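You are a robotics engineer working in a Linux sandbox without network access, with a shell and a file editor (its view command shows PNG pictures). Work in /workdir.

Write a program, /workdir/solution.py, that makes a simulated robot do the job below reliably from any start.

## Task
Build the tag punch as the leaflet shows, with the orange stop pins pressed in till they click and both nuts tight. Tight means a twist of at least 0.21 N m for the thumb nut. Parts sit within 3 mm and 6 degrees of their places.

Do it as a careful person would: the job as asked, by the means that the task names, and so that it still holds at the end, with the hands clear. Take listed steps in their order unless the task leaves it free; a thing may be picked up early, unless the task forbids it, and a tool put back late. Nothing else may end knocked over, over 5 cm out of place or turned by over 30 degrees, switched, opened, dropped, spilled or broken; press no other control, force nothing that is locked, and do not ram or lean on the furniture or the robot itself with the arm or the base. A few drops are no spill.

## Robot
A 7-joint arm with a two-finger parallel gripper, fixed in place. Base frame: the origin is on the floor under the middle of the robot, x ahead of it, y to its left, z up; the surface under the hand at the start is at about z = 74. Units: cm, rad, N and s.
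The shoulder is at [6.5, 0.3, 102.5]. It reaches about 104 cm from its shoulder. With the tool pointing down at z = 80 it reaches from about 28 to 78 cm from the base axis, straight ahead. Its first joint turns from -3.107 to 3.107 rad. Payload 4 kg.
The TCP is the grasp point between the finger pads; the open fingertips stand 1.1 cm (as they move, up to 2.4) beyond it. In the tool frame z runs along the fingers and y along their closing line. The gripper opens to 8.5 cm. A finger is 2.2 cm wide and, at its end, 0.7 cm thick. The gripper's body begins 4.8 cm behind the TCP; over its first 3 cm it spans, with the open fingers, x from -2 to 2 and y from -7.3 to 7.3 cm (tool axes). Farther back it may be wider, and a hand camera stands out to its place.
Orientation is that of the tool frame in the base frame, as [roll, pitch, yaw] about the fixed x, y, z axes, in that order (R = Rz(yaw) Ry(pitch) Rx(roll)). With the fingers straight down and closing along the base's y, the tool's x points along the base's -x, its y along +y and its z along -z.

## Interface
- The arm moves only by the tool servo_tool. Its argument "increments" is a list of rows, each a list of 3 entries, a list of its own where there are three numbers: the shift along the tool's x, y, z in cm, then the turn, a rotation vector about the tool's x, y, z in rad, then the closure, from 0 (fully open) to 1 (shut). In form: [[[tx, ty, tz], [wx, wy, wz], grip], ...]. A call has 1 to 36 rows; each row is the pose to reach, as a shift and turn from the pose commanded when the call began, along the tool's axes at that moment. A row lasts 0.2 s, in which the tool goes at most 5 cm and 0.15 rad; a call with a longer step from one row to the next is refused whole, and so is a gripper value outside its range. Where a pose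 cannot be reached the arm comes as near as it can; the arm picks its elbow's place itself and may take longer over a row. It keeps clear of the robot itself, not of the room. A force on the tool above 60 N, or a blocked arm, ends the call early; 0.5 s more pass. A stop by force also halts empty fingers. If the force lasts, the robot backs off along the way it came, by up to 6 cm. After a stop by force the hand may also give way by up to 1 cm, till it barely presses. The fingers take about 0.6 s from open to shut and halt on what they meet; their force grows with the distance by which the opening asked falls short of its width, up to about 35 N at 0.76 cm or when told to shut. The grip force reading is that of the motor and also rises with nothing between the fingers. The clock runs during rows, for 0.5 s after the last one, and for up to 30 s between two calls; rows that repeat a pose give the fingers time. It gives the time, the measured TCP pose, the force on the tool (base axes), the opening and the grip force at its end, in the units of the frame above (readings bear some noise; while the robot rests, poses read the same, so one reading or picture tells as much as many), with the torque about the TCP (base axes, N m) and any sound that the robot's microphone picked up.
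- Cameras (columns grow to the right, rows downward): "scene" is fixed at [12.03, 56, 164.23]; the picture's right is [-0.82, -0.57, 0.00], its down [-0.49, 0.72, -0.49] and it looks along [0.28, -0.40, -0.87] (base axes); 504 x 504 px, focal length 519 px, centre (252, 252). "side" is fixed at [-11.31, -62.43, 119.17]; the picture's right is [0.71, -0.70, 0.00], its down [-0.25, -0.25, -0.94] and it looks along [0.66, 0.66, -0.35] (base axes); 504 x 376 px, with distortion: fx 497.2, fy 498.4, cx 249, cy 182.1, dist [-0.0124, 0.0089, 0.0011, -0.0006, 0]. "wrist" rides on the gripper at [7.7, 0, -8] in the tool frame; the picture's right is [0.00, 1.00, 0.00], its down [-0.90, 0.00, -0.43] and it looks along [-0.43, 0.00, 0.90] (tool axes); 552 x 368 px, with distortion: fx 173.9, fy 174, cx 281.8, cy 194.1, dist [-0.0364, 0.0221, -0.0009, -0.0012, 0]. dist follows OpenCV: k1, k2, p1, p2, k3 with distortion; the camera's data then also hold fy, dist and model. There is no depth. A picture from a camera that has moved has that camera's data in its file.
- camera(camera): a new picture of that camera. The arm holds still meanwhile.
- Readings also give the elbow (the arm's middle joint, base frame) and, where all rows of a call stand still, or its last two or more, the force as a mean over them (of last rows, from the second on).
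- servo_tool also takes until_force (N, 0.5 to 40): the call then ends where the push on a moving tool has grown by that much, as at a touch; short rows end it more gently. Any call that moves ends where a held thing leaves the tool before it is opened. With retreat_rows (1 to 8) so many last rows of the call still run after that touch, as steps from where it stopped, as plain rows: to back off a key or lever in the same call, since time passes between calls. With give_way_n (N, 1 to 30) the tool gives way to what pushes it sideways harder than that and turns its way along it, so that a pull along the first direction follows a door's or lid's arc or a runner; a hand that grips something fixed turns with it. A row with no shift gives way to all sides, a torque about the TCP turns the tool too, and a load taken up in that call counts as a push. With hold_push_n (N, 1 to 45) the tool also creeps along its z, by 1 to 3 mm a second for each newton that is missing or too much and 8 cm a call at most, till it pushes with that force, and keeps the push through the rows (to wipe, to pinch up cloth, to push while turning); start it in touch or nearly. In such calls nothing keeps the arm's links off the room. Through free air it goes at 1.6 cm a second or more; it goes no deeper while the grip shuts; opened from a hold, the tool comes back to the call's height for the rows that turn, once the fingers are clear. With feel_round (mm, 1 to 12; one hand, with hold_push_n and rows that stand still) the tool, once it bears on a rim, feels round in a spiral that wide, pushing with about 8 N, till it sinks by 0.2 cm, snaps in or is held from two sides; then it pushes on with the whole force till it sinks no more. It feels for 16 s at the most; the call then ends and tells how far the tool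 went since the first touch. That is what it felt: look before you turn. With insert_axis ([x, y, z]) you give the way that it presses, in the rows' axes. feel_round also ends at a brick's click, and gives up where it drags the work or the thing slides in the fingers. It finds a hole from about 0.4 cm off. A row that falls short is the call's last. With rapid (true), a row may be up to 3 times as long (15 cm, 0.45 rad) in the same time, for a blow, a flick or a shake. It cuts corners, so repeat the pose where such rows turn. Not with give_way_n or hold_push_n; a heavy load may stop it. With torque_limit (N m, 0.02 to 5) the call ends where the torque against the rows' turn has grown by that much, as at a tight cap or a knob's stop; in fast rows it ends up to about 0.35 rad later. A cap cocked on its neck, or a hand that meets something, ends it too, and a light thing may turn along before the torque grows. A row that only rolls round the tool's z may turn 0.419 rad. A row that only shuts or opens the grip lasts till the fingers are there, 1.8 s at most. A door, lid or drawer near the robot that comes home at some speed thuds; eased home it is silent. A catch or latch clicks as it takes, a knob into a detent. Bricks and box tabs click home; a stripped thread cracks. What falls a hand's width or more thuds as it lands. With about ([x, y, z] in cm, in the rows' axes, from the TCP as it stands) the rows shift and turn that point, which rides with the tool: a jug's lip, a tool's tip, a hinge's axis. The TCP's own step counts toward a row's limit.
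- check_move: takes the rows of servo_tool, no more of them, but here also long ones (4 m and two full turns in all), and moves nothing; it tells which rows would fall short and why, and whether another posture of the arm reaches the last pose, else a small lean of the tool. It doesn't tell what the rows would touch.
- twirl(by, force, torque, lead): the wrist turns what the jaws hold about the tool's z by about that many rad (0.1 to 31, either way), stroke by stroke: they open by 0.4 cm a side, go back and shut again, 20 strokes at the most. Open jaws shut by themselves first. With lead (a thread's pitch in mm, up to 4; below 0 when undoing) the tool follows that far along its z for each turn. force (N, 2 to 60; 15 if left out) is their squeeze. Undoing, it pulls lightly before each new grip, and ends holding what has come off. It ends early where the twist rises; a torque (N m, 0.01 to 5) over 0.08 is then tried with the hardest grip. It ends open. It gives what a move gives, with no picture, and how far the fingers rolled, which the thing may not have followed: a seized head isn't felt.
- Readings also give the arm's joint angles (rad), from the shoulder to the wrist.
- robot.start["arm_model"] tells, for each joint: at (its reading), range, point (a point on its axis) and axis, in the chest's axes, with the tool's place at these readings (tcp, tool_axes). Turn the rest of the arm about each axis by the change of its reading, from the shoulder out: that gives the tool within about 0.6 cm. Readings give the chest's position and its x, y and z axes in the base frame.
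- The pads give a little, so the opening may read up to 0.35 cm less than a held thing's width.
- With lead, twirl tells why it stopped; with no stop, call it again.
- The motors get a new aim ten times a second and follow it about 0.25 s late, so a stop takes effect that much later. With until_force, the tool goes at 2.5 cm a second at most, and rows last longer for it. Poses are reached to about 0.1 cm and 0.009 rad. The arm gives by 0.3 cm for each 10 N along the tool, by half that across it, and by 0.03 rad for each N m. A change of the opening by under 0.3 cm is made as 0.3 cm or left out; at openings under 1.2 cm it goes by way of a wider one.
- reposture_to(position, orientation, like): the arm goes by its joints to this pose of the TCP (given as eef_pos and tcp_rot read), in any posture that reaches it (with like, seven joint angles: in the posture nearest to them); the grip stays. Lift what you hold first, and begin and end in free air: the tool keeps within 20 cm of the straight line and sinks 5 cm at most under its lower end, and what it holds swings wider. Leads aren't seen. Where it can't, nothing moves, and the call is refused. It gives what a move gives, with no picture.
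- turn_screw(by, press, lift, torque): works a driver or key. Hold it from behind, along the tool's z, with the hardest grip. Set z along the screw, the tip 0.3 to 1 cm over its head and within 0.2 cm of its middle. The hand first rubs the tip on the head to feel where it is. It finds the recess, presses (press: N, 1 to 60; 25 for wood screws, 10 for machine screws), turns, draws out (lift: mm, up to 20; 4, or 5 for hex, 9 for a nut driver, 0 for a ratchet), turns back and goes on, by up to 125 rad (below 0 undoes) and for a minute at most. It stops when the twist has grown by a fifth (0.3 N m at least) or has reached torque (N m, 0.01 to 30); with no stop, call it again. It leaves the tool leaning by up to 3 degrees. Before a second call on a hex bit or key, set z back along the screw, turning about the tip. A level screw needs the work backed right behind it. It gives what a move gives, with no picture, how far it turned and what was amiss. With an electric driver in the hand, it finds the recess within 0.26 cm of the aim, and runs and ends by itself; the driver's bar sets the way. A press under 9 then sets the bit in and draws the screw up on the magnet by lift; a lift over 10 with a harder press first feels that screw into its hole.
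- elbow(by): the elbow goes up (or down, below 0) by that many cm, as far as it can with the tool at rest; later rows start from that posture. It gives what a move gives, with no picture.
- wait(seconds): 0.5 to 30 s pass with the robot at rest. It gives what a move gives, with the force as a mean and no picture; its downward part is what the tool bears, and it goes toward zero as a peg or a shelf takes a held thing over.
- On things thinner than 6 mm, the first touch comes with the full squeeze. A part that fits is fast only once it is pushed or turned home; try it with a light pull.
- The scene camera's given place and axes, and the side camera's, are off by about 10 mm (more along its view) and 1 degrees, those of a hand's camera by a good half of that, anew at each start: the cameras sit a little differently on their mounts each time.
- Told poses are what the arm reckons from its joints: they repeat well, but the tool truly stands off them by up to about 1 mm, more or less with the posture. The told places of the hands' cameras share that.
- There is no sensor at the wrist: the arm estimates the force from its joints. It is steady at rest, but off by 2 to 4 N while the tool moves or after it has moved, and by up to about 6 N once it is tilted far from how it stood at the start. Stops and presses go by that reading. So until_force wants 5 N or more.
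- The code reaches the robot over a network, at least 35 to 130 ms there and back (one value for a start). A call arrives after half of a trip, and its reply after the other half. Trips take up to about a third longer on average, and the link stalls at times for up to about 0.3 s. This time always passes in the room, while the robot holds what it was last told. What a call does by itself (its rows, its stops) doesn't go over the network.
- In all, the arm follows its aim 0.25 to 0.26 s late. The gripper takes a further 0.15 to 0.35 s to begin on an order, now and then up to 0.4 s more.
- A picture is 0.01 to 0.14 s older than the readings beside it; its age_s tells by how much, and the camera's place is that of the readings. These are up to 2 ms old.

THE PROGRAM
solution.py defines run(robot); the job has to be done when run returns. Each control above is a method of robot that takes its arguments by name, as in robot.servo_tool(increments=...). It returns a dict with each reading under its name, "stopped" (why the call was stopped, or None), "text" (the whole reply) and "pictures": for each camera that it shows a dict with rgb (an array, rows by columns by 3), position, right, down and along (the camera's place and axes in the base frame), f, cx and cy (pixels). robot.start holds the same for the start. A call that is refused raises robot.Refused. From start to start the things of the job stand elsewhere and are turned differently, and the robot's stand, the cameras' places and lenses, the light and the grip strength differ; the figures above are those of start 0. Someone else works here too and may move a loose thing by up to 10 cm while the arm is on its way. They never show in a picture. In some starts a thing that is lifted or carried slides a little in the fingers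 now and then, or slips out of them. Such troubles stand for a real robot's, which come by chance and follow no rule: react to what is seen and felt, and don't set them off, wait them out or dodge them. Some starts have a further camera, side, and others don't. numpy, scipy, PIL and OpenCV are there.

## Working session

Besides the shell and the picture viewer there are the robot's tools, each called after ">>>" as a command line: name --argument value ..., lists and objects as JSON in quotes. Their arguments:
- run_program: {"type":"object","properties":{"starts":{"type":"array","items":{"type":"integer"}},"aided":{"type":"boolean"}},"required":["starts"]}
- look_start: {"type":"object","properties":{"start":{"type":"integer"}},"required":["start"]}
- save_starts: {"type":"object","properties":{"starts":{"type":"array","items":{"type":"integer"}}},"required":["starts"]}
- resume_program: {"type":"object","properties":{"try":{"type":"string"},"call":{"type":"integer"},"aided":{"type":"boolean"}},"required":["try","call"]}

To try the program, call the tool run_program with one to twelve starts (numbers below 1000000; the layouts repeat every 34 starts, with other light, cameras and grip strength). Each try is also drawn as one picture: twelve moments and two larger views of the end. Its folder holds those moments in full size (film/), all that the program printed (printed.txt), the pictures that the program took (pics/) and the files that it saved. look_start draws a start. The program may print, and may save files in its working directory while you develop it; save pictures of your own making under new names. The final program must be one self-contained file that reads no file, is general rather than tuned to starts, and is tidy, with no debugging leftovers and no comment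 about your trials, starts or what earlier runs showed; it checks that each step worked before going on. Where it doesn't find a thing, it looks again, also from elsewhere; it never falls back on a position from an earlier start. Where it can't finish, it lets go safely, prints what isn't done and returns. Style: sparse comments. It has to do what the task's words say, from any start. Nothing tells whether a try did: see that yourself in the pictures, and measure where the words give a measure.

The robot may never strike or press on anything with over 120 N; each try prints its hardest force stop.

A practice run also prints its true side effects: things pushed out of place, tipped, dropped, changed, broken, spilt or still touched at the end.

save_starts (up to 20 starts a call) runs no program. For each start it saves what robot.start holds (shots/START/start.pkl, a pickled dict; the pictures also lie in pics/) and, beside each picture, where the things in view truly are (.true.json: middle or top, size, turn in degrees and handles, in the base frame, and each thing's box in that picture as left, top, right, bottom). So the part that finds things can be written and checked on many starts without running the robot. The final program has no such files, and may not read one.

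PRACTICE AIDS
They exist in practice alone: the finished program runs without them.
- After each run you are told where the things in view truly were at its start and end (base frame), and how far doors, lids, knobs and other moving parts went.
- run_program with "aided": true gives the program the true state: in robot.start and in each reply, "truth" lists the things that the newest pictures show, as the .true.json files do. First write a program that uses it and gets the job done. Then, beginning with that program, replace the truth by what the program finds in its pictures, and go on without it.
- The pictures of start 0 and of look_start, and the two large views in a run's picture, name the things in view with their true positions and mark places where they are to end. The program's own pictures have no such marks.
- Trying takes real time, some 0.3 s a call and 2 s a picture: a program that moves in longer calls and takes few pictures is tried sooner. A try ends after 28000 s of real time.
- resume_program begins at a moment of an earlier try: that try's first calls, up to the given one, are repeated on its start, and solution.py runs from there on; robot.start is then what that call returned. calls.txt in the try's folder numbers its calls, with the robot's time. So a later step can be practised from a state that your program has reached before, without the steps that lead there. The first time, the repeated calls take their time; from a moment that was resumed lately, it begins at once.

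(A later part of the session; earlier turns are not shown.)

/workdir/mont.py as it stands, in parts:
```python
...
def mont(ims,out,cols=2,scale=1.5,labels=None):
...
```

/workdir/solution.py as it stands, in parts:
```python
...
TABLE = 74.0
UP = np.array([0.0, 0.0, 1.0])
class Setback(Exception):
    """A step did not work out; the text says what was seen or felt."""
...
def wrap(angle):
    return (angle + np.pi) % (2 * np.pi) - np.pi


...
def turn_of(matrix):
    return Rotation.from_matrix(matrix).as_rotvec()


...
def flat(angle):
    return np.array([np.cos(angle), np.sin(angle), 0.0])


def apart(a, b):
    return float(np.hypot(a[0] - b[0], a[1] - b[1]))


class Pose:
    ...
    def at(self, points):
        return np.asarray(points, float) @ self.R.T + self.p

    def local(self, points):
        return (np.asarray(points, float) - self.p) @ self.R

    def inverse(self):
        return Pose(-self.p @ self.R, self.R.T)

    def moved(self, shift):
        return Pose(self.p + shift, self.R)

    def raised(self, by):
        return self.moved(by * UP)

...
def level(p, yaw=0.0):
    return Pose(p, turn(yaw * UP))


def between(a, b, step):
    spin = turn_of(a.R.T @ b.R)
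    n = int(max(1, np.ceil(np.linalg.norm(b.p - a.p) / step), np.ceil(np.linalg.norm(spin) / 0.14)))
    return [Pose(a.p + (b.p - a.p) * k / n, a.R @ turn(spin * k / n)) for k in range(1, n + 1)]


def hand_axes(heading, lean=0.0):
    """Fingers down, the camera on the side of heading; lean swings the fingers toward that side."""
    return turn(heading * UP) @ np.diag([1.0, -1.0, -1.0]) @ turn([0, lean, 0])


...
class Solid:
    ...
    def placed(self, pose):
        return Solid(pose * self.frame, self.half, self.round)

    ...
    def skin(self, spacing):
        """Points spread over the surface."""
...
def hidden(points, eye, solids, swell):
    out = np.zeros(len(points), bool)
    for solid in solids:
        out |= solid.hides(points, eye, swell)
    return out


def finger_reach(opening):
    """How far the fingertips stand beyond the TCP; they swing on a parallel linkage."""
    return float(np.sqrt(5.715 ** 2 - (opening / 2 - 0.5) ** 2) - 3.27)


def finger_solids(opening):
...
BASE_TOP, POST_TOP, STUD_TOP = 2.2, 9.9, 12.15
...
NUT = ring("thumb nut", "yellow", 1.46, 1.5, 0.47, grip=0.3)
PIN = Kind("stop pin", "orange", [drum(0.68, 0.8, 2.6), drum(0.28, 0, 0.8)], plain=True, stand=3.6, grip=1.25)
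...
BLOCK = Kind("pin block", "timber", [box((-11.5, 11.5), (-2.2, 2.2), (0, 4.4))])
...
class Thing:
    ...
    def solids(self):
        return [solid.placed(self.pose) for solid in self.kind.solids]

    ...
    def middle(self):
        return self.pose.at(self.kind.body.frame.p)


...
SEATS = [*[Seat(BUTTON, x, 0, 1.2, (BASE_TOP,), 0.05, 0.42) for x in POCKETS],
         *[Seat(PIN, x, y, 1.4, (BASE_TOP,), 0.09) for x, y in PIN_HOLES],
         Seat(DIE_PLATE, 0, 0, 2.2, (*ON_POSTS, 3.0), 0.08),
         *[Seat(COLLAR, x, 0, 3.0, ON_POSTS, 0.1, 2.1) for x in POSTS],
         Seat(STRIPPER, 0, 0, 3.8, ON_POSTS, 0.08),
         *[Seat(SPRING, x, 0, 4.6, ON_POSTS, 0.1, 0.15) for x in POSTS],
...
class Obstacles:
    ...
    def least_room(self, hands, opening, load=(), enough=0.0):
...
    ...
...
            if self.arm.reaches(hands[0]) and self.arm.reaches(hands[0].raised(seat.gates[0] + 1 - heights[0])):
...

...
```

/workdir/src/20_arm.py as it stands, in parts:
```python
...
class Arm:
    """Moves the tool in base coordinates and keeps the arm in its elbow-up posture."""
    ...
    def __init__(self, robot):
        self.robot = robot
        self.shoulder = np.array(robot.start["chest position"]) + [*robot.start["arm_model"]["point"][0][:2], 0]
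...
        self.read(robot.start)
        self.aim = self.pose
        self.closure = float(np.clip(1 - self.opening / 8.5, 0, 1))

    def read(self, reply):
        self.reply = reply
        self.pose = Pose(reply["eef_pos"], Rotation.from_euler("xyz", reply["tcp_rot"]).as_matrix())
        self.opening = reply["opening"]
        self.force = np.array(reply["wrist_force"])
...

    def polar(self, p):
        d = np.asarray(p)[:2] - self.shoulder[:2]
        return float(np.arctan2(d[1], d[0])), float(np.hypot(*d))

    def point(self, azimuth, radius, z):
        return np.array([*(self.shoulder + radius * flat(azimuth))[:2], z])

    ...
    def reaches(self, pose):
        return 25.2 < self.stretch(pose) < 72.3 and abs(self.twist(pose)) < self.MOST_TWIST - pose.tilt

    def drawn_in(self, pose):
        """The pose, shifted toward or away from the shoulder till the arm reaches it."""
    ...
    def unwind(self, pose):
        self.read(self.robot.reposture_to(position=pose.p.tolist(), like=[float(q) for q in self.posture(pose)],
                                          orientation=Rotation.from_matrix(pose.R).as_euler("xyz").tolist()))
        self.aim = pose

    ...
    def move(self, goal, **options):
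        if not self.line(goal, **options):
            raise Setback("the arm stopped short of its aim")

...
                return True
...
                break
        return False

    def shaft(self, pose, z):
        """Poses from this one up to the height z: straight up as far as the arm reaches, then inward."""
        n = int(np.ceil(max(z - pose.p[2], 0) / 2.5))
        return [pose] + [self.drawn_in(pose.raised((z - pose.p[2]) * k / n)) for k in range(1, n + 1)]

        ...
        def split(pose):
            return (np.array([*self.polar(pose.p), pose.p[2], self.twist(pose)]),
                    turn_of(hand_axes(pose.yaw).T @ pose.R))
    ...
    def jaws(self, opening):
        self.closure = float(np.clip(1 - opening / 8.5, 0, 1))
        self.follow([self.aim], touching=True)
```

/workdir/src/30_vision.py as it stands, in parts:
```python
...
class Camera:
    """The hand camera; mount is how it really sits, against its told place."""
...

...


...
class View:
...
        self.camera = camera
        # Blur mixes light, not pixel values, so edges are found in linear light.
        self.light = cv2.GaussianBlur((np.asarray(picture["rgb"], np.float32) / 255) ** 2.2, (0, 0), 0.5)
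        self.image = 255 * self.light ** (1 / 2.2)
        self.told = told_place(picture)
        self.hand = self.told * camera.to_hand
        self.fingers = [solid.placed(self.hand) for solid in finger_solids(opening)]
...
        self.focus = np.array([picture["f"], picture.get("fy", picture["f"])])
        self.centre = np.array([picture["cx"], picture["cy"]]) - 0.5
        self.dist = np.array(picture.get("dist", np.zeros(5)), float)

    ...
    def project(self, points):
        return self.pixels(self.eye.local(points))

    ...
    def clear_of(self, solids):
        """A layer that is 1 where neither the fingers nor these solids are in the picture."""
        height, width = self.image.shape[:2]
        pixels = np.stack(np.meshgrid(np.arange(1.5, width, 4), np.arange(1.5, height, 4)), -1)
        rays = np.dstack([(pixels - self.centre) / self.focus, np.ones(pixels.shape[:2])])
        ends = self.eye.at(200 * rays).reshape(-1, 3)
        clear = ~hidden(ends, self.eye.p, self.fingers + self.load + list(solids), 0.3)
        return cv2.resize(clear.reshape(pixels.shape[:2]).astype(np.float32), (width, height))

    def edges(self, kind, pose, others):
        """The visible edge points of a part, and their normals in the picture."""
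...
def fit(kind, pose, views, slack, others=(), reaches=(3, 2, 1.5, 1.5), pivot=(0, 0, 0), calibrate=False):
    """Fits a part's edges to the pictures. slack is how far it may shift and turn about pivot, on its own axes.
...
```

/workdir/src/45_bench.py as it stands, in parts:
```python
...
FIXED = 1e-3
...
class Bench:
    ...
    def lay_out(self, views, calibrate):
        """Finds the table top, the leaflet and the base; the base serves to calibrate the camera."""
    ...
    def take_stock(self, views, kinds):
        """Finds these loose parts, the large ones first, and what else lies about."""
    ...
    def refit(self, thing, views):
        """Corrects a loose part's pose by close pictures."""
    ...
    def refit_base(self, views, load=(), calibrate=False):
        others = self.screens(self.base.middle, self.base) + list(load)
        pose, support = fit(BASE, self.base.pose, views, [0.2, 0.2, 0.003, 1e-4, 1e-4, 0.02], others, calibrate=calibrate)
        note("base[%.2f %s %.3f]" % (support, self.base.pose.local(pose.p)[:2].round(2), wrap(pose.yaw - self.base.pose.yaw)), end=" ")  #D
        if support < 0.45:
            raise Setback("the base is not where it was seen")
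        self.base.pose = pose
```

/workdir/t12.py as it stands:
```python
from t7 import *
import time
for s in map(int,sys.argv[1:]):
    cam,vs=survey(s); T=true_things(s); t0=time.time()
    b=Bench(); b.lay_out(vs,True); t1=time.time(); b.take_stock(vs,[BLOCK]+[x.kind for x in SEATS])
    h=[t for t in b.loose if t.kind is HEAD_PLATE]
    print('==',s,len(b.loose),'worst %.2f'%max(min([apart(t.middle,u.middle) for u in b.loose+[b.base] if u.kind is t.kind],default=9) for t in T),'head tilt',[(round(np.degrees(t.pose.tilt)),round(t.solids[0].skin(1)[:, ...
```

```bash
cd /workdir && ls src
cat > src/55_grips.py <<'E'


# ---------------------------------------------------------------- choosing how to hold a part

AMPLE, SCANT = 0.55, 0.15
CAMERA = (7.7, 0, -8)


@dataclass
class Grip:
    hold: Pose  # the part, in the hand's frame
    spin: float  # how the part's frame is turned about its axis for that
    opening: float

    def hand(self, pose):
        return pose * level((0, 0, 0), self.spin) * self.hold.inverse()


def hold_for(kind, lean, along=0.0):
    """A leaning hand is shifted so that its lower fingertip corners take the part."""
    axes = hand_axes(0, lean)
    tips = np.array([along + np.clip(1.8 * lean, -0.5, 0.5), 0, kind.grip + 1.1 * abs(np.sin(lean))])
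    return Pose(tips - finger_reach(kind.width) * axes[:, 2], axes).inverse()


def spins_of(kind):
    return np.arange(0, 2 * np.pi, np.pi / 12 if kind.round else np.pi)


def best_of(options, room_of):
    """The cheapest option with ample room, or else the one with the most."""
    best, most = None, SCANT
    for _, option in sorted(options, key=lambda entry: entry[0]):
        room = room_of(option, most)
        if room >= AMPLE:
            return option
        if room > most + 0.03:
            best, most = option, room
    return best


class Planner:
    def __init__(self, arm, bench):
        self.arm, self.bench = arm, bench

    def awkward(self, hand, target, screens):
        blind = hidden(np.array([target]), hand.at(CAMERA), screens, 0.6)[0]
        return 0.12 * self.arm.twist(hand) ** 2 + 1.5 * blind

    def way_in(self, seat, hold, opening):
        """The turn about the seat's axis that lets the hand bring a part down to it, or None."""
        base, obstacles = self.bench.base.pose, self.bench.obstacles()
        posts = self.bench.base.solids[1:] if seat.gates[0] < POST_TOP else []
        heights = np.arange(seat.z + seat.drop, STUD_TOP + 2, 1.0)
        options = []
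        for spin in spins_of(seat.kind):
            hands = [base * seat.pose(z, spin) * hold.inverse() for z in heights]
            if self.arm.reaches(hands[0]) and self.arm.reaches(hands[min(len(hands) - 1, 4 + len(posts) * 0)]):
                cost = self.awkward(hands[0].raised(2), (base * seat.pose(seat.gates[0])).p, posts)
                options.append((cost + 0.3 * abs(np.cos(spin)), (spin, hands)))
        best = best_of(options, lambda option, least: obstacles.least_room(option[1], opening, enough=least))
        return best and best[0]

    def grip(self, thing, seat):
        """A grip that takes the part where it lies and also brings it to its seat, or None."""
        kind, obstacles = thing.kind, self.bench.obstacles(thing)
        screens = self.bench.screens(thing.middle, thing)
        options, seatable = [], {}
        for lean in (0, 0.1, -0.1, 0.2, -0.2, 0.3, -0.3, 0.4, 0.5, 0.6, 0.7, 0.8):
            for along in (0,) if kind.round else (0, 1.5, -1.5, 3, -3, 4.5, -4.5):
                hold = hold_for(kind, lean, along)
                for spin in spins_of(kind):
                    hand = Grip(hold, spin, 0).hand(thing.pose)
                    if self.arm.reaches(hand) and self.arm.reaches(hand.raised(4)):
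                        cost = 5 * abs(lean) + 0.4 * abs(along) + self.awkward(hand, thing.middle, screens)
                        options += [(cost + extra, Grip(hold, spin, kind.width + 2 * gap))
                                    for gap, extra in ((0.7, 0), (0.35, 0.6))]

        def room_of(grip, least):
            if seatable.get(grip.hold) is False:
                return -1
            hands = self.arm.shaft(grip.hand(thing.pose), TABLE + 18)
            room = obstacles.least_room(hands, grip.opening, enough=least)
            if room > least and grip.hold not in seatable:
                seatable[grip.hold] = self.way_in(seat, grip.hold, kind.width + 0.8) is not None
            return room if seatable.get(grip.hold, True) else -1

        return best_of(options, room_of)
E
cat > src/60_job.py <<'E'


# ---------------------------------------------------------------- the job

class Job:
    def __init__(self, robot):
        self.robot = robot
        self.arm = Arm(robot)
        self.camera = Camera(robot, self.arm)
        self.bench = Bench()
        self.planner = Planner(self.arm, self.bench)
        self.held = None
        self.surveys = 0

    # ---- getting about

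    def load(self, hand=Pose()):
        return [solid.placed(hand) for solid in self.held.solids] if self.held else []

    def safe_height(self, hand):
        """The height of the TCP at which fingers and load pass over the studs."""
        lowest = min(solid.skin(9)[:, 2].min() for solid in self.load(hand) + [s.placed(hand) for s in finger_solids(0)])
        return TABLE + STUD_TOP + 1.5 + hand.p[2] - lowest

    def travel(self, goal):
        arm, obstacles = self.arm, self.bench.obstacles()
        for extra in (0, 5, 10, 15, 20):
            up, down = (arm.shaft(pose, self.safe_height(pose) + extra) for pose in (arm.aim, goal))
            arc = arm.arc(up[-1], down[-1])
            if obstacles.least_room(arc, arm.opening, self.load(), 1.0) >= 1.0:
                break
        if not arm.run(up + up[-1:] + arc + down[::-1]):
            raise Setback("the arm stopped on its way")

    def rise(self, z):
        self.arm.run(self.arm.shaft(self.arm.aim, z))

    def straighten(self):
        """Takes the arm back to its elbow-up posture if it has strayed from it."""
        arm = self.arm
        joints = arm.reply["joint angles"]
        if joints[1] > -0.1 and abs(wrap(joints[2])) < 0.7:
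            return
        note("unwind", joints)  #D
        self.rise(110)
        azimuth = arm.polar(arm.aim.p)[0]
        for azimuth, radius in ((azimuth, 42), (azimuth, 50), (0.3, 42), (0.3, 50)):
            try:
                return arm.unwind(Pose(arm.point(azimuth, radius, 110), hand_axes(azimuth)))
            except self.robot.Refused:
                continue

    # ---- looking about

    def survey(self, kinds):
        """Sweeps the table with the hand camera, each time from somewhat other places."""
        arm = self.arm
        self.rise(108)
        self.straighten()
        azimuths = np.radians([-45, -12, 21, 54, 87]) + (0, 0.2, -0.15)[self.surveys % 3]
        if arm.polar(arm.aim.p)[0] > 0.4:
            azimuths = azimuths[::-1]
        self.surveys += 1
        views = []
        for radius, lean, sweep in ((42, 0, azimuths), (56, 0.45, azimuths[::-1])):
            for azimuth in sweep:
                arm.run(arm.arc(arm.aim, Pose(arm.point(azimuth, radius, 108), hand_axes(azimuth, lean))))
                views.append(self.camera.look(self.load()))
        first = self.bench.base is None
        self.bench.lay_out(views, calibrate=first)
        self.bench.take_stock(views, [BLOCK] + kinds)
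        if first:
            self.calibrate(views)

    def calibrate(self, views):
        """Close pictures of the base from several sides settle how the camera sits on the hand."""
        arm, base, obstacles = self.arm, self.bench.base, self.bench.obstacles()
        for twist in (-2.2, -0.75, 0.75, 2.2):
            heading = arm.polar(base.middle)[0] + twist
            hand = arm.drawn_in(Pose((*base.middle[:2], TABLE + 16.5), hand_axes(heading)).moved(-2 * flat(heading)))
            if arm.reaches(hand) and obstacles.room(hand, arm.opening) > 1.0:
                self.travel(hand)
                views = views + [self.camera.look()]
        self.bench.refit_base(views, calibrate=True)
        note("mount", self.camera.mount.p, turn_of(self.camera.mount.R))  #D

    # ---- taking a part

    def fetch(self, seat):
        arm, kind = self.arm, seat.kind
        self.straighten()
        for thing in sorted((thing for thing in self.bench.loose if thing.kind is kind),
                            key=lambda thing: apart(thing.middle, self.bench.base.middle)):
            grip = self.planner.grip(thing, seat)
            if grip:
                break
        else:
            raise Setback(f"no {kind.name} lies where the fingers can take it")
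        note("at", thing.pose.p.round(1), "lean %.1f along %.1f gap %.2f twist %.1f" % (grip.hold.tilt, grip.hold.inverse().at((0, 0, finger_reach(kind.width)))[0], (grip.opening - kind.width) / 2, arm.twist(grip.hand(thing.pose))), end=" ")  #D
        arm.jaws(grip.opening)
        self.travel(arm.drawn_in(grip.hand(thing.pose).raised(9)))
        views = [self.camera.look()]
        self.bench.refit(thing, views)
        off = (kind.height - kind.grip + 1.2) * (UP if kind.round else thing.pose.R[:, 2])
        arm.move(grip.hand(thing.pose).moved(off), step=1.5)
        views.append(self.camera.look())
        self.bench.refit(thing, views)
        arm.move(grip.hand(thing.pose).moved(off))
        if not arm.ease(grip.hand(thing.pose)):
            raise Setback(f"the fingers met something on the way to the {kind.name}")
        self.bench.refit(thing, views + [self.camera.look()] * 2)
        arm.jaws(kind.width - kind.squeeze)
        if not -0.5 < arm.opening - kind.width < 0.25:
            arm.jaws(grip.opening)
            raise Setback(f"the fingers did not get the {kind.name}")
        x, _, z = arm.pose.local(thing.pose.p)
        self.held = Thing(kind, Pose((x, 0, z), grip.hold.R))
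        self.bench.loose.remove(thing)
        note("open", arm.opening, "held", (self.held.pose.p - grip.hold.p).round(2))  #D
        arm.line(arm.aim.raised(4), step=0.6)
        self.check_hold()

    def check_hold(self):
        if self.arm.opening < self.held.kind.width - 0.6 or self.arm.opening < self.held.kind.width - 0.4 and self.held.kind.squeeze < 1 and False:
            kind, self.held = self.held.kind, None
            raise Setback(f"the {kind.name} slipped out of the fingers")

    def measure_hold(self, view):
        kind, before = self.held.kind, self.held.pose
        others = self.bench.screens(view.hand.p)
        pose, support = fit(kind, view.hand * before, [view], [0.15, 0.15, 0.005, 0.02, 0.02, 0.02], others, pivot=kind.body.frame.p)
        hold = view.hand.inverse() * pose
        note("hold[%.2f %s %s]" % (support, before.local(hold.p).round(2), turn_of(before.R.T @ hold.R).round(3)), end=" ")  #D
        snap(view, kind, pose, others)  #D
        self.held.pose = Pose(hold.p, before.R) if kind.round else hold

    # ---- fitting it

    def place(self, seat):
        arm, bench, kind = self.arm, self.bench, seat.kind
        spin = self.planner.way_in(seat, self.held.pose, kind.width + 0.8)
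        if spin is None:
            raise Setback(f"there is no room to bring the {kind.name} in")

        def hand(z):
            return bench.base.pose * seat.pose(z, spin) * self.held.pose.inverse()

        note("  spin %.2f twist %.1f" % (spin, arm.twist(hand(0))), end=" ")  #D
        over = seat.gates[0] + 3.5 if seat.gates[0] == BASE_TOP else STUD_TOP + 1.5
        ready = hand(over)
        if seat.gates[0] > BASE_TOP:
            obstacles, side = bench.obstacles(), bench.base.pose.R[:, 1]
            sides = sorted((side, -side), key=lambda way: way @ ready.R[:, 0])
            ready = next((pose for pose in (ready.moved(7 * way) for way in sides)
                          if arm.reaches(pose) and obstacles.room(pose, arm.opening, self.load()) > 1.0), ready)
        self.travel(arm.drawn_in(ready))
        self.check_hold()
        view = self.camera.look(self.load())
        self.measure_hold(view)
        bench.refit_base([view], self.load(view.hand))
        arm.move(arm.drawn_in(hand(over)))
        arm.move(hand(seat.gates[0] + 0.6), step=1.2, rest=1)
        if seat.gates[0] == BASE_TOP:
            view = self.camera.look(self.load())
            bench.refit_base([view], self.load(view.hand))
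        stops = [gate + 0.3 for gate in seat.gates[1:]] + [seat.z + seat.drop]
        for gate, stop in zip(seat.gates, stops):
            self.thread(seat, hand, gate, stop)
        arm.jaws(kind.width + 0.8)
        self.held = None
        arm.move(arm.aim.raised(2.5), step=0.8)

    def thread(self, seat, hand, gate, stop):
        """Pecks about till the held part passes the height gate, then lowers it to stop."""
        arm, kind = self.arm, seat.kind

        def place():
            return self.bench.base.pose.local((arm.pose * self.held.pose).p) - (seat.x, seat.y, 0)

        for k in range(10):
            offset = 0.6 * seat.catch * np.sqrt(k) * flat(2.4 * k)
            arm.line(hand(gate + 0.25).moved(offset), step=0.3, rest=1)
            arm.line(hand(gate - 0.28).moved(offset), step=0.15, touching=True)
            self.check_hold()
            note("(%.1f %.1f %.1f F%.0f)" % (*(10 * (place() - gate * UP)), arm.force[2]), end="")  #D
            if place()[2] < gate - 0.12:
                arm.ease(hand(stop).moved(offset), limit=14, step=0.3 if gate - stop < 1.5 else 0.5)
                note("->%.2f F%s" % (place()[2], arm.force.round()), end=" ")  #D
                if place()[2] < (gate - 0.25 if kind is PIN else stop + 0.15):
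                    return
                if place()[2] < gate - 0.5:
                    break
            arm.line(arm.aim.raised(0.55), step=0.3, touching=True)
        raise Setback(f"the {kind.name} did not go in")

    def over_seat(self, seat, z, opening):
        """The upright hand with its fingertips at the height z over a seat."""
        hold = Pose((z - seat.z - seat.drop + finger_reach(opening)) * UP, hand_axes(0)).inverse()
        spin = self.planner.way_in(seat, hold, opening + 0.8)
        if spin is None:
            raise Setback(f"there is no room over the {seat.kind.name}")
        return self.bench.base.pose * seat.pose(seat.z + seat.drop, spin) * hold.inverse()

    def press_home(self, seat):
        """Presses a pin with the shut fingertips till it clicks."""
        arm = self.arm
        home = self.over_seat(seat, seat.z + PIN.height, 0)
        arm.move(arm.aim.raised(1))
        arm.jaws(0)
        self.shift_to(home.raised(1.5))
        arm.move(home.raised(0.8), step=0.4)
        idle = arm.force[2]
        while not arm.clicked and arm.force[2] - idle < 48 and arm.aim.p[2] > home.p[2] - 2.6:
            if not arm.line(arm.aim.raised(-0.3), step=0.1, touching=True):
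                break
            note("(%.2f F%.0f)" % (arm.pose.p[2] - home.p[2], arm.force[2]), end="")  #D
        arm.line(home.raised(2), step=0.5)
        if not arm.clicked:
            raise Setback("the stop pin did not click")

    def shift_to(self, goal):
        """Goes straight to a pose close by, or else over the top."""
        hands = between(self.arm.aim, goal, 1.0)
        if len(hands) < 9 and self.bench.obstacles().least_room(hands, self.arm.opening, enough=AMPLE) >= AMPLE:
            self.arm.move(goal)
        else:
            self.travel(goal)

    def tighten(self, seat, z):
        """Screws a nut down from the height z till the twist rises."""
        arm = self.arm
        self.straighten()
        arm.jaws(NUT.width + 1.0)
        grasp = self.over_seat(seat, z + NUT.grip, NUT.width)
        self.shift_to(grasp.raised(2.5))
        self.bench.refit_base([self.camera.look()])
        grasp = self.over_seat(seat, z + NUT.grip, NUT.width)
        arm.move(grasp.raised(2.5), rest=1)
        if not arm.ease(grasp):
            raise Setback("the fingers met something on the way to the thumb nut")
        rolled, tight = 0.0, False
        while not tight and rolled < (z - 10.1) * 2 * np.pi / 0.125:
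            arm.read(self.robot.twirl(by=12, force=20, torque=0.3, lead=1.25))
            arm.aim = arm.pose
            rolled += arm.reply["fingers rolled"]
            tight = "torque asked" in (arm.reply["stopped"] or "")
            note("twirl(%.1f z%.2f %s)" % (rolled, arm.pose.p[2] - grasp.p[2] + z, arm.reply["stopped"]), end=" ")  #D
        arm.jaws(NUT.width + 1.0)
        arm.move(arm.aim.raised(3.5), step=0.8)
        if not tight:
            raise Setback("the thumb nut did not come tight")

    def inspect(self, seat, z):
        """How far a part stands above the height z, as seen from close by."""
        kind, base = seat.kind, self.bench.base.pose
        view = self.camera.look()
        others = self.bench.screens(base.p)
        pose, support = fit(kind, base * seat.pose(z), [view], [0.02, 0.02, 0.3, FIXED, FIXED if kind.round else 0.03, 0.003], others)
        note("seen[%.2f %s]" % (support, (base.local(pose.p) - (seat.x, seat.y, z)).round(2)), end=" ")  #D
        snap(view, kind, pose, others)  #D
        return base.local(pose.p)[2] - z, support

    def fit_part(self, seat):
        self.fetch(seat)
        self.arm.clicked = False
        self.place(seat)
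        z = seat.z
        if seat.kind is PIN:
            self.press_home(seat)
        if seat.kind is NUT:
            self.inspect(seat, z)
            self.tighten(seat, seat.z)
            z = 10.35
        self.inspect(seat, z)
        self.bench.fitted.append(Thing(seat.kind, seat.pose(z)))


def run(robot):
    job = Job(robot)
    job.survey([seat.kind for seat in SEATS])
    for seat in SEATS:
        note("\n%s t%.0f" % (seat.kind.name, job.arm.reply["t"]), end=" ")  #D
        try:
            job.fit_part(seat)
        except Setback as trouble:
            print("Not done:", trouble)
            note(extra(job.arm.reply))  #D
            break
    job.rise(104)
E
python3 - <<'E'
s=open('/workdir/src/20_arm.py').read()
s=s.replace('''        self.read(robot.start)
''','''        self.clicked = False
        self.read(robot.start)
''').replace('''        self.force = np.array(reply["wrist_force"])

    def heard(self, sound):
        return sound in self.reply["text"].lower()
''','''        self.force = np.array(reply["wrist_force"])
        self.clicked |= any(line.startswith("heard") and ("snap" in line or "click" in line)
                            for line in reply["text"].lower().splitlines())
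''').replace('''    def shaft(self''','''    def ease(self, goal, limit=10, step=0.35):
        """Moves till the goal is reached or something resists; tells which. The force reading can stop it for nothing."""
        for _ in range(3):
            before = self.pose
            self.line(goal, step, touching=True, until_force=limit)
            if np.linalg.norm(self.pose.p - goal.p) < 0.15:
                return True
            if np.linalg.norm(self.pose.p - before.p) < 0.1:
                break
        return False

    def shaft(self''')
open('/workdir/src/20_arm.py','w').write(s)
s=open('/workdir/src/30_vision.py').read()
s=s.replace('''    def look(self):
        return View(self.robot.camera(camera="wrist")["pictures"]["wrist"], self, self.arm.opening)''','''    def look(self, load=()):
        return View(self.robot.camera(camera="wrist")["pictures"]["wrist"], self, self.arm.opening, load)''')
s=s.replace("def __init__(self, picture, camera, opening):","def __init__(self, picture, camera, opening, load=()):")
s=s.replace('''        self.focus =''','''        self.load = [solid.placed(self.hand) for solid in load]
        self.focus =''').replace("self.fingers + list(solids), 0.3)","self.fingers + self.load + list(solids), 0.3)")
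open('/workdir/src/30_vision.py','w').write(s)
s=open('/workdir/src/55_grips.py').read()
s=s.replace("self.arm.reaches(hands[min(len(hands) - 1, 4 + len(posts) * 0)])","self.arm.reaches(hands[0].raised(seat.gates[0] + 1 - heights[0]))")
open('/workdir/src/55_grips.py','w').write(s)
s=open('/workdir/src/60_job.py').read()
s=s.replace(" or self.arm.opening < self.held.kind.width - 0.4 and self.held.kind.squeeze < 1 and False","")
open('/workdir/src/60_job.py','w').write(s)
E
grep -h -m3 -i "heard" runs/01*/printed.txt | head -5; head -20 runs/018_start0/calls.txt | cut -c1-200
cat > dev.py <<'E'

# ---- development harness
import pickle as _pickle, traceback as _tb, time as _time
np.set_printoptions(precision=3, suppress=True, linewidth=170)
_log = open("log.txt", "w"); _snaps = []; _tape = []
def note(*a, **k): print(*a, **k, file=_log, flush=True)
def extra(L):
    return [l[:200] for l in L['text'].split('\n') if l.split(':')[0] not in ('t','eef_pos','tcp_rot','wrist_force','ft_torque','opening','gripper_force','joint angles','elbow','chest position','chest axes') and not l.startswith('joints allow')]
def snap(view, kind, pose, others, size=150, pad=12):
    u = view.project(view.edges(kind, pose, others)[0])
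    c = view.project(pose.at(kind.body.frame.p)[None])[0]
    r = int(max(20, np.abs(u - c).max() + pad if len(u) else 0)); S = size / (2 * r)
    M = np.array([[S, 0, size / 2 - S * c[0]], [0, S, size / 2 - S * c[1]]])
    im = cv2.warpAffine(np.clip(255 * (view.image[..., ::-1] / 255) ** .8, 0, 255).astype(np.uint8), M, (size, size), flags=cv2.INTER_CUBIC)
    for w in u @ M[:, :2].T + M[:, 2]:
        if 0 <= w.min() and w.max() < size - 1: im[int(round(w[1])), int(round(w[0]))] = (255, 0, 255)
    cv2.putText(im, str(getattr(view, 'n', '')), (2, 12), 0, .4, (0, 255, 255), 1); _snaps.append(im)
class _Tape:
    def __init__(s, robot): s._r = robot; s.start = robot.start; s.Refused = robot.Refused; s.n = 0
    def __getattr__(s, name):
        def call(**k):
            try: r = getattr(s._r, name)(**k)
            except s.Refused as e: _tape.append((name, k, e.args)); note("REFUSED", name, e); raise
            keep = dict(r); keep['pictures'] = {c: {**p, 'rgb': cv2.imencode('.png', np.asarray(p['rgb']))[1]} for c, p in r.get('pictures', {}).items()}
            _tape.append((name, k, keep))
            if name != 'camera':
                x = [l for l in extra(r) if l.strip()]
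                if any('heard' in l or 'reach' in l or 'left' in l for l in x) or (r['stopped'] and name != 'twirl' and 'until_force' not in k): note('{#%d' % len(_tape), *x, end='} ')
            return r
        return call
_look = Camera.look
def _look2(self, *a):
    v = _look(self, *a); v.n = len(_tape); return v
Camera.look = _look2
_run = run
def run(robot):
    t0 = _time.time()
    try: _run(_Tape(robot))
    except Exception: note(_tb.format_exc()); print(_tb.format_exc()[-400:])
    finally:
        note('\nEND real %.0f s, calls %d' % (_time.time() - t0, len(_tape)))
        _pickle.dump((robot.start, _tape), open('tape.pkl', 'wb')); _pickle.dump(_snaps, open('snaps.pkl', 'wb'))
E
cat > build.py <<'E'
import glob,sys
final=len(sys.argv)>1
s=''.join(open(f).read() for f in sorted(glob.glob('/workdir/src/[1-8]*.py')))
s=''.join(l for l in s.splitlines(True) if not l.rstrip().endswith('#D')) if final else s+open('/workdir/dev.py').read()
compile(s,'solution.py','exec'); open('/workdir/solution.py','w').write(s); print(len(s.splitlines()),'lines')
E
python3 build.py
cat > t13.py <<'E'
from t7 import *
import time
def note(*a,**k): pass
import xt; xt.note=note
for s in map(int,sys.argv[1:]):
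    cam,vs=survey(s); b=Bench(); b.lay_out(vs,True); b.take_stock(vs,[BLOCK]+[x.kind for x in SEATS]); P=Planner(cam.arm,b); a=cam.arm; o=[]; t0=time.time()
    for seat in SEATS:
        k=seat.kind
        for t in sorted((t for t in b.loose if t.kind is k),key=lambda t:apart(t.middle,b.base.middle)):
            g=P.grip(t,seat)
            if g: break
        if not g: o.append(k.name+' NONE r%.0f'%a.polar(t.middle)[1])
        else:
            sp=P.way_in(seat,g.hold,k.width+.8); al=g.hold.inverse().at((0,0,finger_reach(k.width)))[0]
            rm=b.obstacles(t).least_room(a.shaft(g.hand(t.pose),92),g.opening)
            ri=b.obstacles().least_room([b.base.pose*seat.pose(z,sp)*g.hold.inverse() for z in np.arange(seat.z+seat.drop,14,.5)],k.width+.8)
            if g.hold.tilt>.01 or abs(al)>.1 or min(rm,ri)<.55 or g.opening<k.width+1: o.append('%s r%.0f l%.1f a%.1f g%.1f room %.2f %.2f'%(k.name,a.polar(t.middle)[1],g.hold.tilt,al,g.opening-k.width,rm,ri))
        b.loose.remove(t); b.fitted.append(Thing(k,seat.pose(seat.z)))
    print(s,'%.0fs'%(time.time()-t0),' | '.join(o))
E
python3 t13.py 1 2 3 10
```

```text
10_geometry.py
15_parts.py
20_arm.py
30_vision.py
40_plan.py
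45_bench.py
50_room.py
in -1.75 [-0.333  0.372 -9.225] [-5.3 -3.2 20.5] ['heard: snap']
press [-0.067  0.051  0.012] [-7.3 -0.2 29. ] ['heard: snap']
1 1.6 s servo_tool
2 9.8 s reposture_to
3 11.3 s servo_tool
4 15.3 s servo_tool
5 15.4 s camera
6 16.9 s servo_tool
7 17.9 s servo_tool
8 18.1 s camera
9 19.7 s servo_tool
10 19.9 s camera
11 21.1 s servo_tool
12 22.9 s servo_tool
13 23.1 s camera
14 28.9 s servo_tool
15 31.1 s servo_tool
16 31.3 s camera
17 32.7 s servo_tool
18 32.9 s camera
19 34.3 s servo_tool
20 36.0 s servo_tool
1270 lines
1 14s die plate r55 l0.0 a0.0 g1.4 room 1.81 0.44 | spacer collar r36 l0.0 a0.0 g1.4 room 0.91 0.48 | spacer collar r32 l0.0 a0.0 g1.4 room 1.25 0.48 | rubber spring r58 l0.0 a0.0 g1.4 room 1.63 0.48 | rubber spring r69 l0.0 a0.0 g1.4 room 1.39 0.48
2 9s die plate r52 l0.0 a0.0 g1.4 room 1.81 0.44 | spacer collar r39 l0.0 a0.0 g1.4 room 0.81 0.48 | spacer collar r76 l0.2 a0.4 g1.4 room 1.23 0.60 | stripper plate r51 l0.0 a3.0 g1.4 room 1.46 0.47 | rubber spring r33 l0.0 a0.0 g1.4 room 1.16 0.48 | rubber spring r37 l0.0 a0.0 g1.4 room 1.64 0.48 | thumb nut r82 l0.4 a0.5 g1.4 room 1.41 1.46
3 8s die button r72 l0.1 a0.2 g1.4 room 1.82 0.60 | die plate r61 l0.0 a0.0 g1.4 room 1.82 0.44 | spacer collar r43 l0.0 a0.0 g1.4 room 1.20 0.48 | spacer collar r73 l0.1 a0.2 g1.4 room 1.24 0.56 | rubber spring r54 l0.0 a0.0 g1.4 room 1.64 0.48 | rubber spring r84 l0.5 a0.5 g1.4 room 0.91 0.69 | washer r74 l0.1 a0.2 g1.4 room 0.97 0.66 | washer r77 l0.2 a0.4 g1.4 room 0.86 0.64 | thumb nut r90 l0.6 a0.5 g1.4 room 1.37 1.46
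10 9s die plate r72 l0.1 a0.2 g1.4 room 1.82 0.70 | spacer collar r61 l0.0 a0.0 g1.4 room 1.23 0.48 | spacer collar r53 l0.0 a0.0 g1.4 room 1.24 0.48 | stripper plate r61 l0.0 a1.5 g1.4 room 0.71 0.96 | rubber spring r71 l0.0 a0.0 g1.4 room 1.63 0.48 | rubber spring r85 l0.5 a0.5 g1.4 room 1.48 0.69 | punch plate r77 l0.3 a0.5 g1.4 room 2.54 3.00 | hole punch r73 l0.1 a0.2 g1.4 room 2.54 0.68 | head plate r71 l0.1 a0.2 g1.4 room 1.38 1.87 | washer r77 l0.2 a0.4 g1.4 room 0.89 0.64 | washer r78 l0.2 a0.4 g1.4 room 0.86 0.64
```

>>> run_program --starts '[1,3]'

```text
start 1: the program ran to its end; ended at 255 s after 172 calls; force stops 0; side effects: punch lay is still touched; picture: runs/020_start1/film.png
truly, at the start (base frame, cm): punch base middle [35.4, 39.0, 80.1], turned -45.0 degrees; die plate middle [8.9, 55.1, 75.6], turned 43.0 degrees; stripper plate middle [54.9, 13.5, 75.6], turned 69.0 degrees; punch plate middle [3.5, 60.8, 75.6], turned 43.0 degrees; head plate middle [65.3, 8.6, 75.7], turned -94.0 degrees; die button middle [34.6, 11.8, 74.9], turned 154.0 degrees; hole punch middle [30.3, 28.4, 76.4], turned -148.0 degrees; die button middle [38.3, 24.5, 74.9], turned 82.0 degrees; hole punch middle [16.5, 33.7, 76.4], turned -113.0 degrees; die button middle [45.0, 46.9, 74.9], turned -75.0 degrees; hole punch middle [63.2, 33.6, 76.4], turned 31.0 degrees; spacer collar middle [35.1, 21.5, 74.4], turned 107.0 degrees; rubber spring middle [39.4, 47.5, 75.2], turned 32.0 degrees; washer middle [30.7, 58.3, 75.3], turned -58.0 degrees; spacer collar middle [28.2, 22.6, 74.4], turned 117.0 degrees; rubber spring middle [25.0, 66.2, 75.2], turned 149.0 degrees
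truly, at the end (base frame, cm): punch base middle [35.4, 39.0, 80.1], turned -45.0 degrees; die plate middle [8.9, 55.1, 75.6], turned 43.0 degrees; stripper plate middle [54.9, 13.5, 75.6], turned 69.0 degrees; punch plate middle [3.5, 60.8, 75.6], turned 43.0 degrees; head plate middle [65.3, 8.6, 75.7], turned -94.0 degrees; die button middle [37.9, 35.6, 76.1], turned -118.0 degrees; hole punch middle [30.3, 28.4, 76.4], turned -148.0 degrees; die button middle [35.0, 38.6, 76.1], turned 55.0 degrees; hole punch middle [16.5, 33.7, 76.4], turned -113.0 degrees; die button middle [32.1, 41.5, 76.1], turned -152.0 degrees; hole punch middle [63.2, 33.6, 76.4], turned 31.0 degrees; spacer collar middle [35.1, 21.5, 74.4], turned 107.0 degrees; rubber spring middle [39.4, 47.5, 75.2], turned 32.0 degrees; washer middle [30.7, 58.3, 75.3], turned -58.0 degrees; spacer collar middle [28.2, 22.6, 74.4], turned 117.0 degrees; rubber spring middle [25.0, 66.2, 75.2], turned 149.0 degrees
Not done: the stop pin did not go in

start 3: the program ran to its end; ended at 420 s after 305 calls; force stops 0; side effects: punch spring is still touched; picture: runs/020_start3/film.png
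truly, at the start (base frame, cm): punch base middle [44.9, 43.2, 80.1], turned 123.0 degrees; die plate middle [24.2, 58.3, 75.6], turned 56.0 degrees; stripper plate middle [59.3, 21.4, 75.6], turned 39.0 degrees; punch plate middle [17.8, 62.6, 75.6], turned 56.0 degrees; head plate middle [64.0, 8.6, 75.4], turned 15.0 degrees; die button middle [24.6, 38.0, 74.9], turned -133.0 degrees; hole punch middle [34.6, 37.2, 76.4], turned -57.0 degrees; die button middle [20.7, 41.9, 74.9], turned -149.0 degrees; hole punch middle [40.9, 32.8, 76.4], turned 119.0 degrees; die button middle [51.5, 56.0, 74.9], turned -163.0 degrees; hole punch middle [42.5, 23.4, 76.4], turned -116.0 degrees; spacer collar middle [47.4, 59.8, 74.4], turned 76.0 degrees; rubber spring middle [27.3, 49.3, 75.2], turned -141.0 degrees; washer middle [33.1, 71.5, 75.3], turned -45.0 degrees; spacer collar middle [32.3, 34.3, 74.4], turned 39.0 degrees; rubber spring middle [31.7, 80.1, 75.2], turned 127.0 degrees
truly, at the end (base frame, cm): punch base middle [44.4, 43.0, 80.1], turned 120.0 degrees; die plate middle [45.0, 43.3, 76.6], turned 120.0 degrees; stripper plate middle [45.0, 43.2, 78.2], turned 120.0 degrees; punch plate middle [17.8, 62.6, 75.6], turned 56.0 degrees; head plate middle [64.0, 8.6, 75.4], turned 15.0 degrees; die button middle [44.9, 43.3, 76.1], turned -134.0 degrees; hole punch middle [34.6, 37.2, 76.4], turned -57.0 degrees; die button middle [42.9, 46.9, 76.1], turned 90.0 degrees; hole punch middle [40.9, 32.8, 76.4], turned 119.0 degrees; die button middle [47.0, 39.6, 76.1], turned 118.0 degrees; hole punch middle [42.5, 23.4, 76.4], turned -116.0 degrees; spacer collar middle [41.1, 50.0, 77.4], turned 43.0 degrees; rubber spring middle [49.6, 37.1,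 102.2], turned -162.0 degrees; washer middle [33.1, 71.5, 75.3], turned -45.0 degrees; spacer collar middle [48.8, 36.5, 77.4], turned -11.0 degrees; rubber spring middle [31.7, 80.1, 75.2], turned 127.0 degrees
Not done: the rubber spring did not go in
```

```bash
cd /workdir
cat runs/020_start1/log.txt runs/020_start3/log.txt; cat > sn.py <<'E'
import sys,pickle,mont
s=pickle.load(open(f'/workdir/runs/{sys.argv[1]}/snaps.pkl','rb'))
a,b=(int(sys.argv[2]),int(sys.argv[3])) if len(sys.argv)>3 else (0,999)
sc=float(sys.argv[4]) if len(sys.argv)>4 else 1
mont.mont(s[a:b],'/workdir/v/o.png',int(10/sc),sc)
E
python3 sn.py 020_start3
```

```text
base [0.49, 0.88, 0.34, 0.31, 0.2, 0.25, 0.34, 0.29, 0.21, 0.21] [34.904 38.622 73.996] -0.784
   pin block 0.86 0.07;   die plate 1.00 0.44;   stripper plate 0.98 0.10;   punch plate 0.89 0.29;   head plate 0.96 0.44;   die button 0.75 0.71 0.73 0.36;   stop pin 0.80 0.74;   spacer collar 0.97 0.93 0.43;   rubber spring 0.98 0.92 0.37;   hole punch 0.96 0.96 0.94 0.62;   washer 0.96 0.90 0.64;   thumb nut 1.00 0.98 0.36;clutter 765
base[0.89 [0.1  0.06] -0.002] mount [-0.204 -0.233  0.754] [0.001 0.004 0.002]

die button t70 at [44.9 47.  74. ] lean 0.0 along 0.0 gap 0.70 twist -0.1 [0.87 [ 0.17 -0.02 -0.  ]] [0.79 [ 0.01  0.   -0.  ]] [0.63 [ 0.02  0.02 -0.  ]] open 1.59 held [ 0.08  0.   -0.01]
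  spin 0.26 twist -1.5 hold[0.64 [-0.18 -0.02  0.  ] [-0.005  0.016 -0.   ]] base[0.93 [-0.02  0.04] 0.001] base[0.90 [0.01 0.01] -0.001] (-0.4 -0.0 -0.1 F7)(-0.3 0.2 -0.2 F7)(0.1 0.1 -0.2 F7)(-0.5 0.6 0.0 F7)(-0.6 -0.6 -0.8 F6)(0.0 0.2 -0.3 F6)(-0.6 0.8 -0.2 F6)(0.4 -1.1 -3.1 F1)->1.66 F[-1.  1.  2.] seen[0.82 [ 0.01 -0.03 -0.15]] 
die button t124 at [38.2 24.6 74. ] lean 0.0 along 0.0 gap 0.70 twist 1.2 [0.83 [ 0.11 -0.04 -0.  ]] [0.80 [-0.01  0.01 -0.  ]] [0.74 [-0.  0. -0.]] open 1.59 held [ 0.01  0.   -0.01]
  spin 2.09 twist 0.4 hold[0.60 [-0.13 -0.04 -0.  ] [ 0.001  0.006 -0.   ]] base[0.90 [ 0.   -0.06] 0.001] base[0.91 [0.01 0.01] -0.000] (-0.3 0.8 -0.1 F7)(-0.2 -0.1 -0.0 F7)(0.9 -0.6 -2.6 F2)->1.65 F[-2. -2.  2.] seen[0.78 [-0.03 -0.02 -0.11]] 
die button t160 at [34.5 11.9 74. ] lean 0.0 along 0.0 gap 0.70 twist 0.1 [0.87 [ 0.14 -0.02 -0.  ]] [0.84 [-0.03  0.   -0.  ]] [0.81 [-0.01  0.   -0.  ]] open 1.55 held [0.07 0.   0.  ]
  spin 2.88 twist 1.3 hold[0.33 [-0.11 -0.05  0.  ] [-0.     0.008 -0.   ]] base[0.94 [0.02 0.  ] -0.001] base[0.93 [-0.01 -0.01] -0.000] (-0.5 0.1 0.1 F7)(-0.4 0.6 0.2 F7)(0.5 -0.1 -3.2 F0)->1.64 F[-1.  1.  2.] seen[0.67 [-0.01 -0.02 -0.09]] 
stop pin t196 at [51.9 29.8 77.6] lean 0.0 along 0.0 gap 0.70 twist -0.1 [0.81 [ 0.12 -0.11 -0.  ]] [0.68 [0.05 0.04 0.  ]] [0.60 [ 0.01 -0.   -0.  ]] open 1.37 held [0.01 0.   0.03]
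  spin 1.57 twist -0.2 hold[0.79 [-0.11 -0.    0.  ] [0.005 0.026 0.   ]] base[0.94 [ 0.01 -0.03] 0.001] base[0.98 [-0.01  0.03] 0.000] (0.3 -0.3 -1.1 F5)(0.5 0.4 -0.8 F5)(0.3 0.3 -1.0 F5)(0.4 0.9 -0.6 F5)(-0.4 -0.4 0.9 F8)(0.6 0.6 -0.9 F4)(-1.0 1.0 1.0 F9)(0.6 -1.2 0.8 F8)(0.6 1.2 -1.1 F4)(-1.4 0.0 0.8 F9)[]

END real 389 s, calls 172
base [0.88, 0.45, 0.41, 0.39, 0.2, 0.21, 0.21, 0.21, 0.16, 0.16] [45.373 43.567 73.991] 2.147
   pin block 0.91 0.06;   die plate 1.00 0.52;   stripper plate 0.99;   punch plate 0.85 0.30;   head plate 0.93 0.45;   die button 0.80 0.76 0.70 0.37;   stop pin 0.88 0.84;   spacer collar 0.97 0.86 0.46;   rubber spring 0.98 0.95 0.41;   hole punch 0.96 0.96 0.97 0.87;   washer 0.77 0.71 0.67;   thumb nut 1.00 0.84 0.34;clutter 2378
base[0.89 [ 0.01 -0.05] -0.000] mount [-0.174  0.063 -0.003] [-0.004  0.005  0.002]

die button t68 at [51.5 56.  74. ] lean 0.1 along 0.2 gap 0.70 twist -0.1 [0.87 [ 0.02  0.06 -0.  ]] [0.80 [ 0.02  0.   -0.  ]] [0.59 [ 0.01  0.02 -0.  ]] open 1.59 held [ 0.09  0.   -0.  ]
  spin 3.67 twist -1.2 hold[0.62 [-0.02 -0.05 -0.  ] [-0.006  0.02   0.   ]] base[0.87 [-0.03 -0.03] 0.000] base[0.79 [0.01 0.02] 0.002] (-0.2 0.2 -0.4 F2)(-0.1 0.5 -2.6 F-1)->1.63 F[-1. -1. -1.] seen[0.80 [ 0.01 -0.01  0.01]] 
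die button t100 at [24.5 38.  74. ] lean 0.0 along 0.0 gap 0.70 twist -0.1 [0.86 [ 0.06  0.04 -0.  ]] [0.88 [ 0.01 -0.02 -0.  ]] [0.81 [ 0.  0. -0.]] open 1.56 held [0.01 0.   0.05]
  spin 5.24 twist 0.3 hold[0.64 [-0.05 -0.06 -0.  ] [-0.006  0.014 -0.   ]] base[0.93 [ 0.03 -0.02] -0.002] base[0.90 [-0.    0.01] -0.000] (0.4 -0.2 -0.3 F2)(0.1 0.2 -0.2 F3)(-1.1 0.3 -2.2 F-1)->1.66 F[ 0. -1. -0.] seen[0.80 [ 0.01  0.01 -0.07]] 
die button t132 at [20.7 42.  74. ] lean 0.0 along 0.0 gap 0.70 twist 0.1 [0.86 [ 0.06  0.04 -0.  ]] [0.83 [-0.01  0.   -0.  ]] [0.79 [-0.01 -0.   -0.  ]] open 1.59 held [ 0.    0.   -0.01]
  spin 3.40 twist -1.6 hold[0.58 [-0.03 -0.05 -0.  ] [-0.004  0.019  0.   ]] base[0.96 [-0.01  0.02] 0.000] base[0.99 [-0.01 -0.04] -0.000] (0.1 -0.3 0.2 F5)(-0.0 0.2 -0.0 F4)(-0.4 0.4 -0.0 F3)(0.1 -1.1 0.7 F4)(-0.5 0.5 -0.1 F4)(-0.2 0.5 -0.1 F3)(1.0 -0.3 0.6 F5)(-0.7 0.8 -2.7 F1)->1.66 F[-1. -1.  1.] seen[0.82 [-0.    0.   -0.15]] 
stop pin t182 at [59.  35.1 77.6] lean 0.0 along 0.0 gap 0.70 twist -0.1 [0.79 [0.07 0.02 0.  ]] [0.77 [ 0.03  0.01 -0.  ]] [0.67 [-0.02  0.02  0.  ]] open 1.41 held [-0.01  0.    0.02]
  spin 4.71 twist -0.2 hold[0.85 [-0.   -0.04  0.  ] [-0.002  0.013 -0.   ]] base[0.89 [-0.01  0.  ] 0.000] base[0.92 [-0.   -0.01] -0.000] (-0.7 0.2 -1.3 F2)->1.94 F[-1. -4. 10.] (0.63 F3)(0.64 F8)(0.55 F10)(0.45 F15)(0.41 F20){#154 heard: snap} (0.01 F19)seen[0.89 [-0.   -0.    0.02]] 
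stop pin t221 at [62.1 38.4 77.6] lean 0.0 along 0.0 gap 0.70 twist -0.1 [0.81 [ 0.06  0.03 -0.  ]] [0.76 [ 0.04  0.01 -0.  ]] [0.68 [-0.01  0.02  0.  ]] open 1.41 held [-0.08  0.    0.03]
  spin 4.71 twist -0.3 hold[0.81 [-0.01 -0.04  0.  ] [ 0.001  0.021 -0.   ]] base[0.87 [0.01 0.02] 0.001] base[0.87 [ 0.01 -0.02] -0.000] (-0.9 0.1 -1.4 F4)->1.82 F[-1. -5.  9.] (0.51 F-0)(0.51 F5)(0.49 F10)(0.43 F13){#186 heard: snap} (0.07 F10)seen[0.89 [-0.01 -0.    0.02]] 
die plate t259 at [24.2 58.3 75.2] lean 0.0 along 0.0 gap 0.70 twist -0.3 [1.00 [ 0.05  0.03 -0.  ]] [1.00 [-0.    0.02  0.  ]] [1.00 [0.01 0.   0.  ]] open 3.99 held [-0.05  0.   -0.02]
  spin 0.00 twist 1.3 hold[0.83 [ 0.   -0.05 -0.  ] [-0.006 -0.006  0.002]] base[0.92 [-0.01  0.08] 0.001] (-0.4 -0.0 -2.9 F-4)->10.10 F[ 1. -0. -4.] (-0.4 -0.3 -2.4 F-4)->3.28 F[ 0. -1. -3.] (-0.3 -0.5 -2.6 F-4)->2.24 F[ 1.  0. -2.] seen[0.81 [-0.02 -0.05  0.01]] 
spacer collar t294 at [32.3 34.3 74. ] lean 0.0 along 0.0 gap 0.70 twist 0.4 [1.00 [ 0.08  0.06 -0.  ]] [1.00 [-0.   -0.01  0.  ]] [1.00 [-0. -0. -0.]] open 2.37 held [-0.    0.    0.01]
  spin 4.71 twist -0.1 hold[0.81 [-0.02 -0.04 -0.  ] [ 0.002 -0.013  0.   ]] base[0.94 [-0.01 -0.03] -0.000] (-0.3 -0.1 -3.5 F1)->10.12 F[-1. -0.  0.] (-0.2 -0.1 -3.0 F1)->5.10 F[-0. -1. -1.] seen[0.83 [ 0.02 -0.01 -0.06]] 
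spacer collar t325 at [47.4 59.8 74. ] lean 0.1 along 0.2 gap 0.70 twist 0.1 [1.00 [ 0.05  0.05 -0.  ]] [0.96 [-0.01  0.02 -0.  ]] [0.97 [-0.01  0.   -0.  ]] open 2.31 held [-0.07  0.    0.02]
  spin 4.71 twist -0.4 hold[0.79 [-0.04 -0.04 -0.  ] [ 0.006 -0.014 -0.   ]] base[0.85 [0. 0.] -0.002] (0.0 -0.6 -3.0 F-0)->10.19 F[-1. -1. -1.] (-0.1 0.0 -3.0 F-0)->5.09 F[-0.  0.  1.] seen[0.76 [ 0.   -0.01 -0.08]] 
stripper plate t354 at [59.2 21.4 75.2] lean 0.0 along 0.0 gap 0.70 twist 0.3 [1.00 [0.09 0.01 0.  ]] [1.00 [-0.   -0.    0.01]] [0.99 [-0.  0.  0.]] open 3.99 held [-0.08  0.   -0.01]
  spin 0.00 twist 1.3 hold[0.97 [ 0.05 -0.04 -0.  ] [-0.007 -0.002 -0.001]] base[0.86 [-0.01 -0.01] 0.002] (-0.3 -0.1 -3.5 F-4)->10.23 F[-1. -1. -5.] (-0.6 0.3 -2.3 F-4)->3.81 F[-2.  1. -3.] seen[1.00 [-0.02 -0.02 -0.03]] 
rubber spring t387 at [27.2 49.3 74. ] lean 0.0 along 0.0 gap 0.70 twist -0.1 [0.96 [0.07 0.06 0.  ]] [0.76 [ 0.01  0.01 -0.  ]] [0.66 [ 0.01  0.02 -0.  ]] open 2.55 held [-0.03  0.    0.02]
  spin 4.71 twist -0.1 hold[0.33 [-0.15 -0.07  0.  ] [-0.002  0.024 -0.   ]] base[0.87 [ 0.05 -0.01] -0.001] (-0.1 0.4 -2.6 F-2)->10.25 F[ 2. -0. -1.] (-0.5 0.1 -2.2 F-1)->8.45 F[ 3. -5. -1.] ["stopped in row 3: the force on the tool changed by as much as was asked; the commanded pose now lies on the row's line, as far along as the tool got"]

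END real 702 s, calls 305
```

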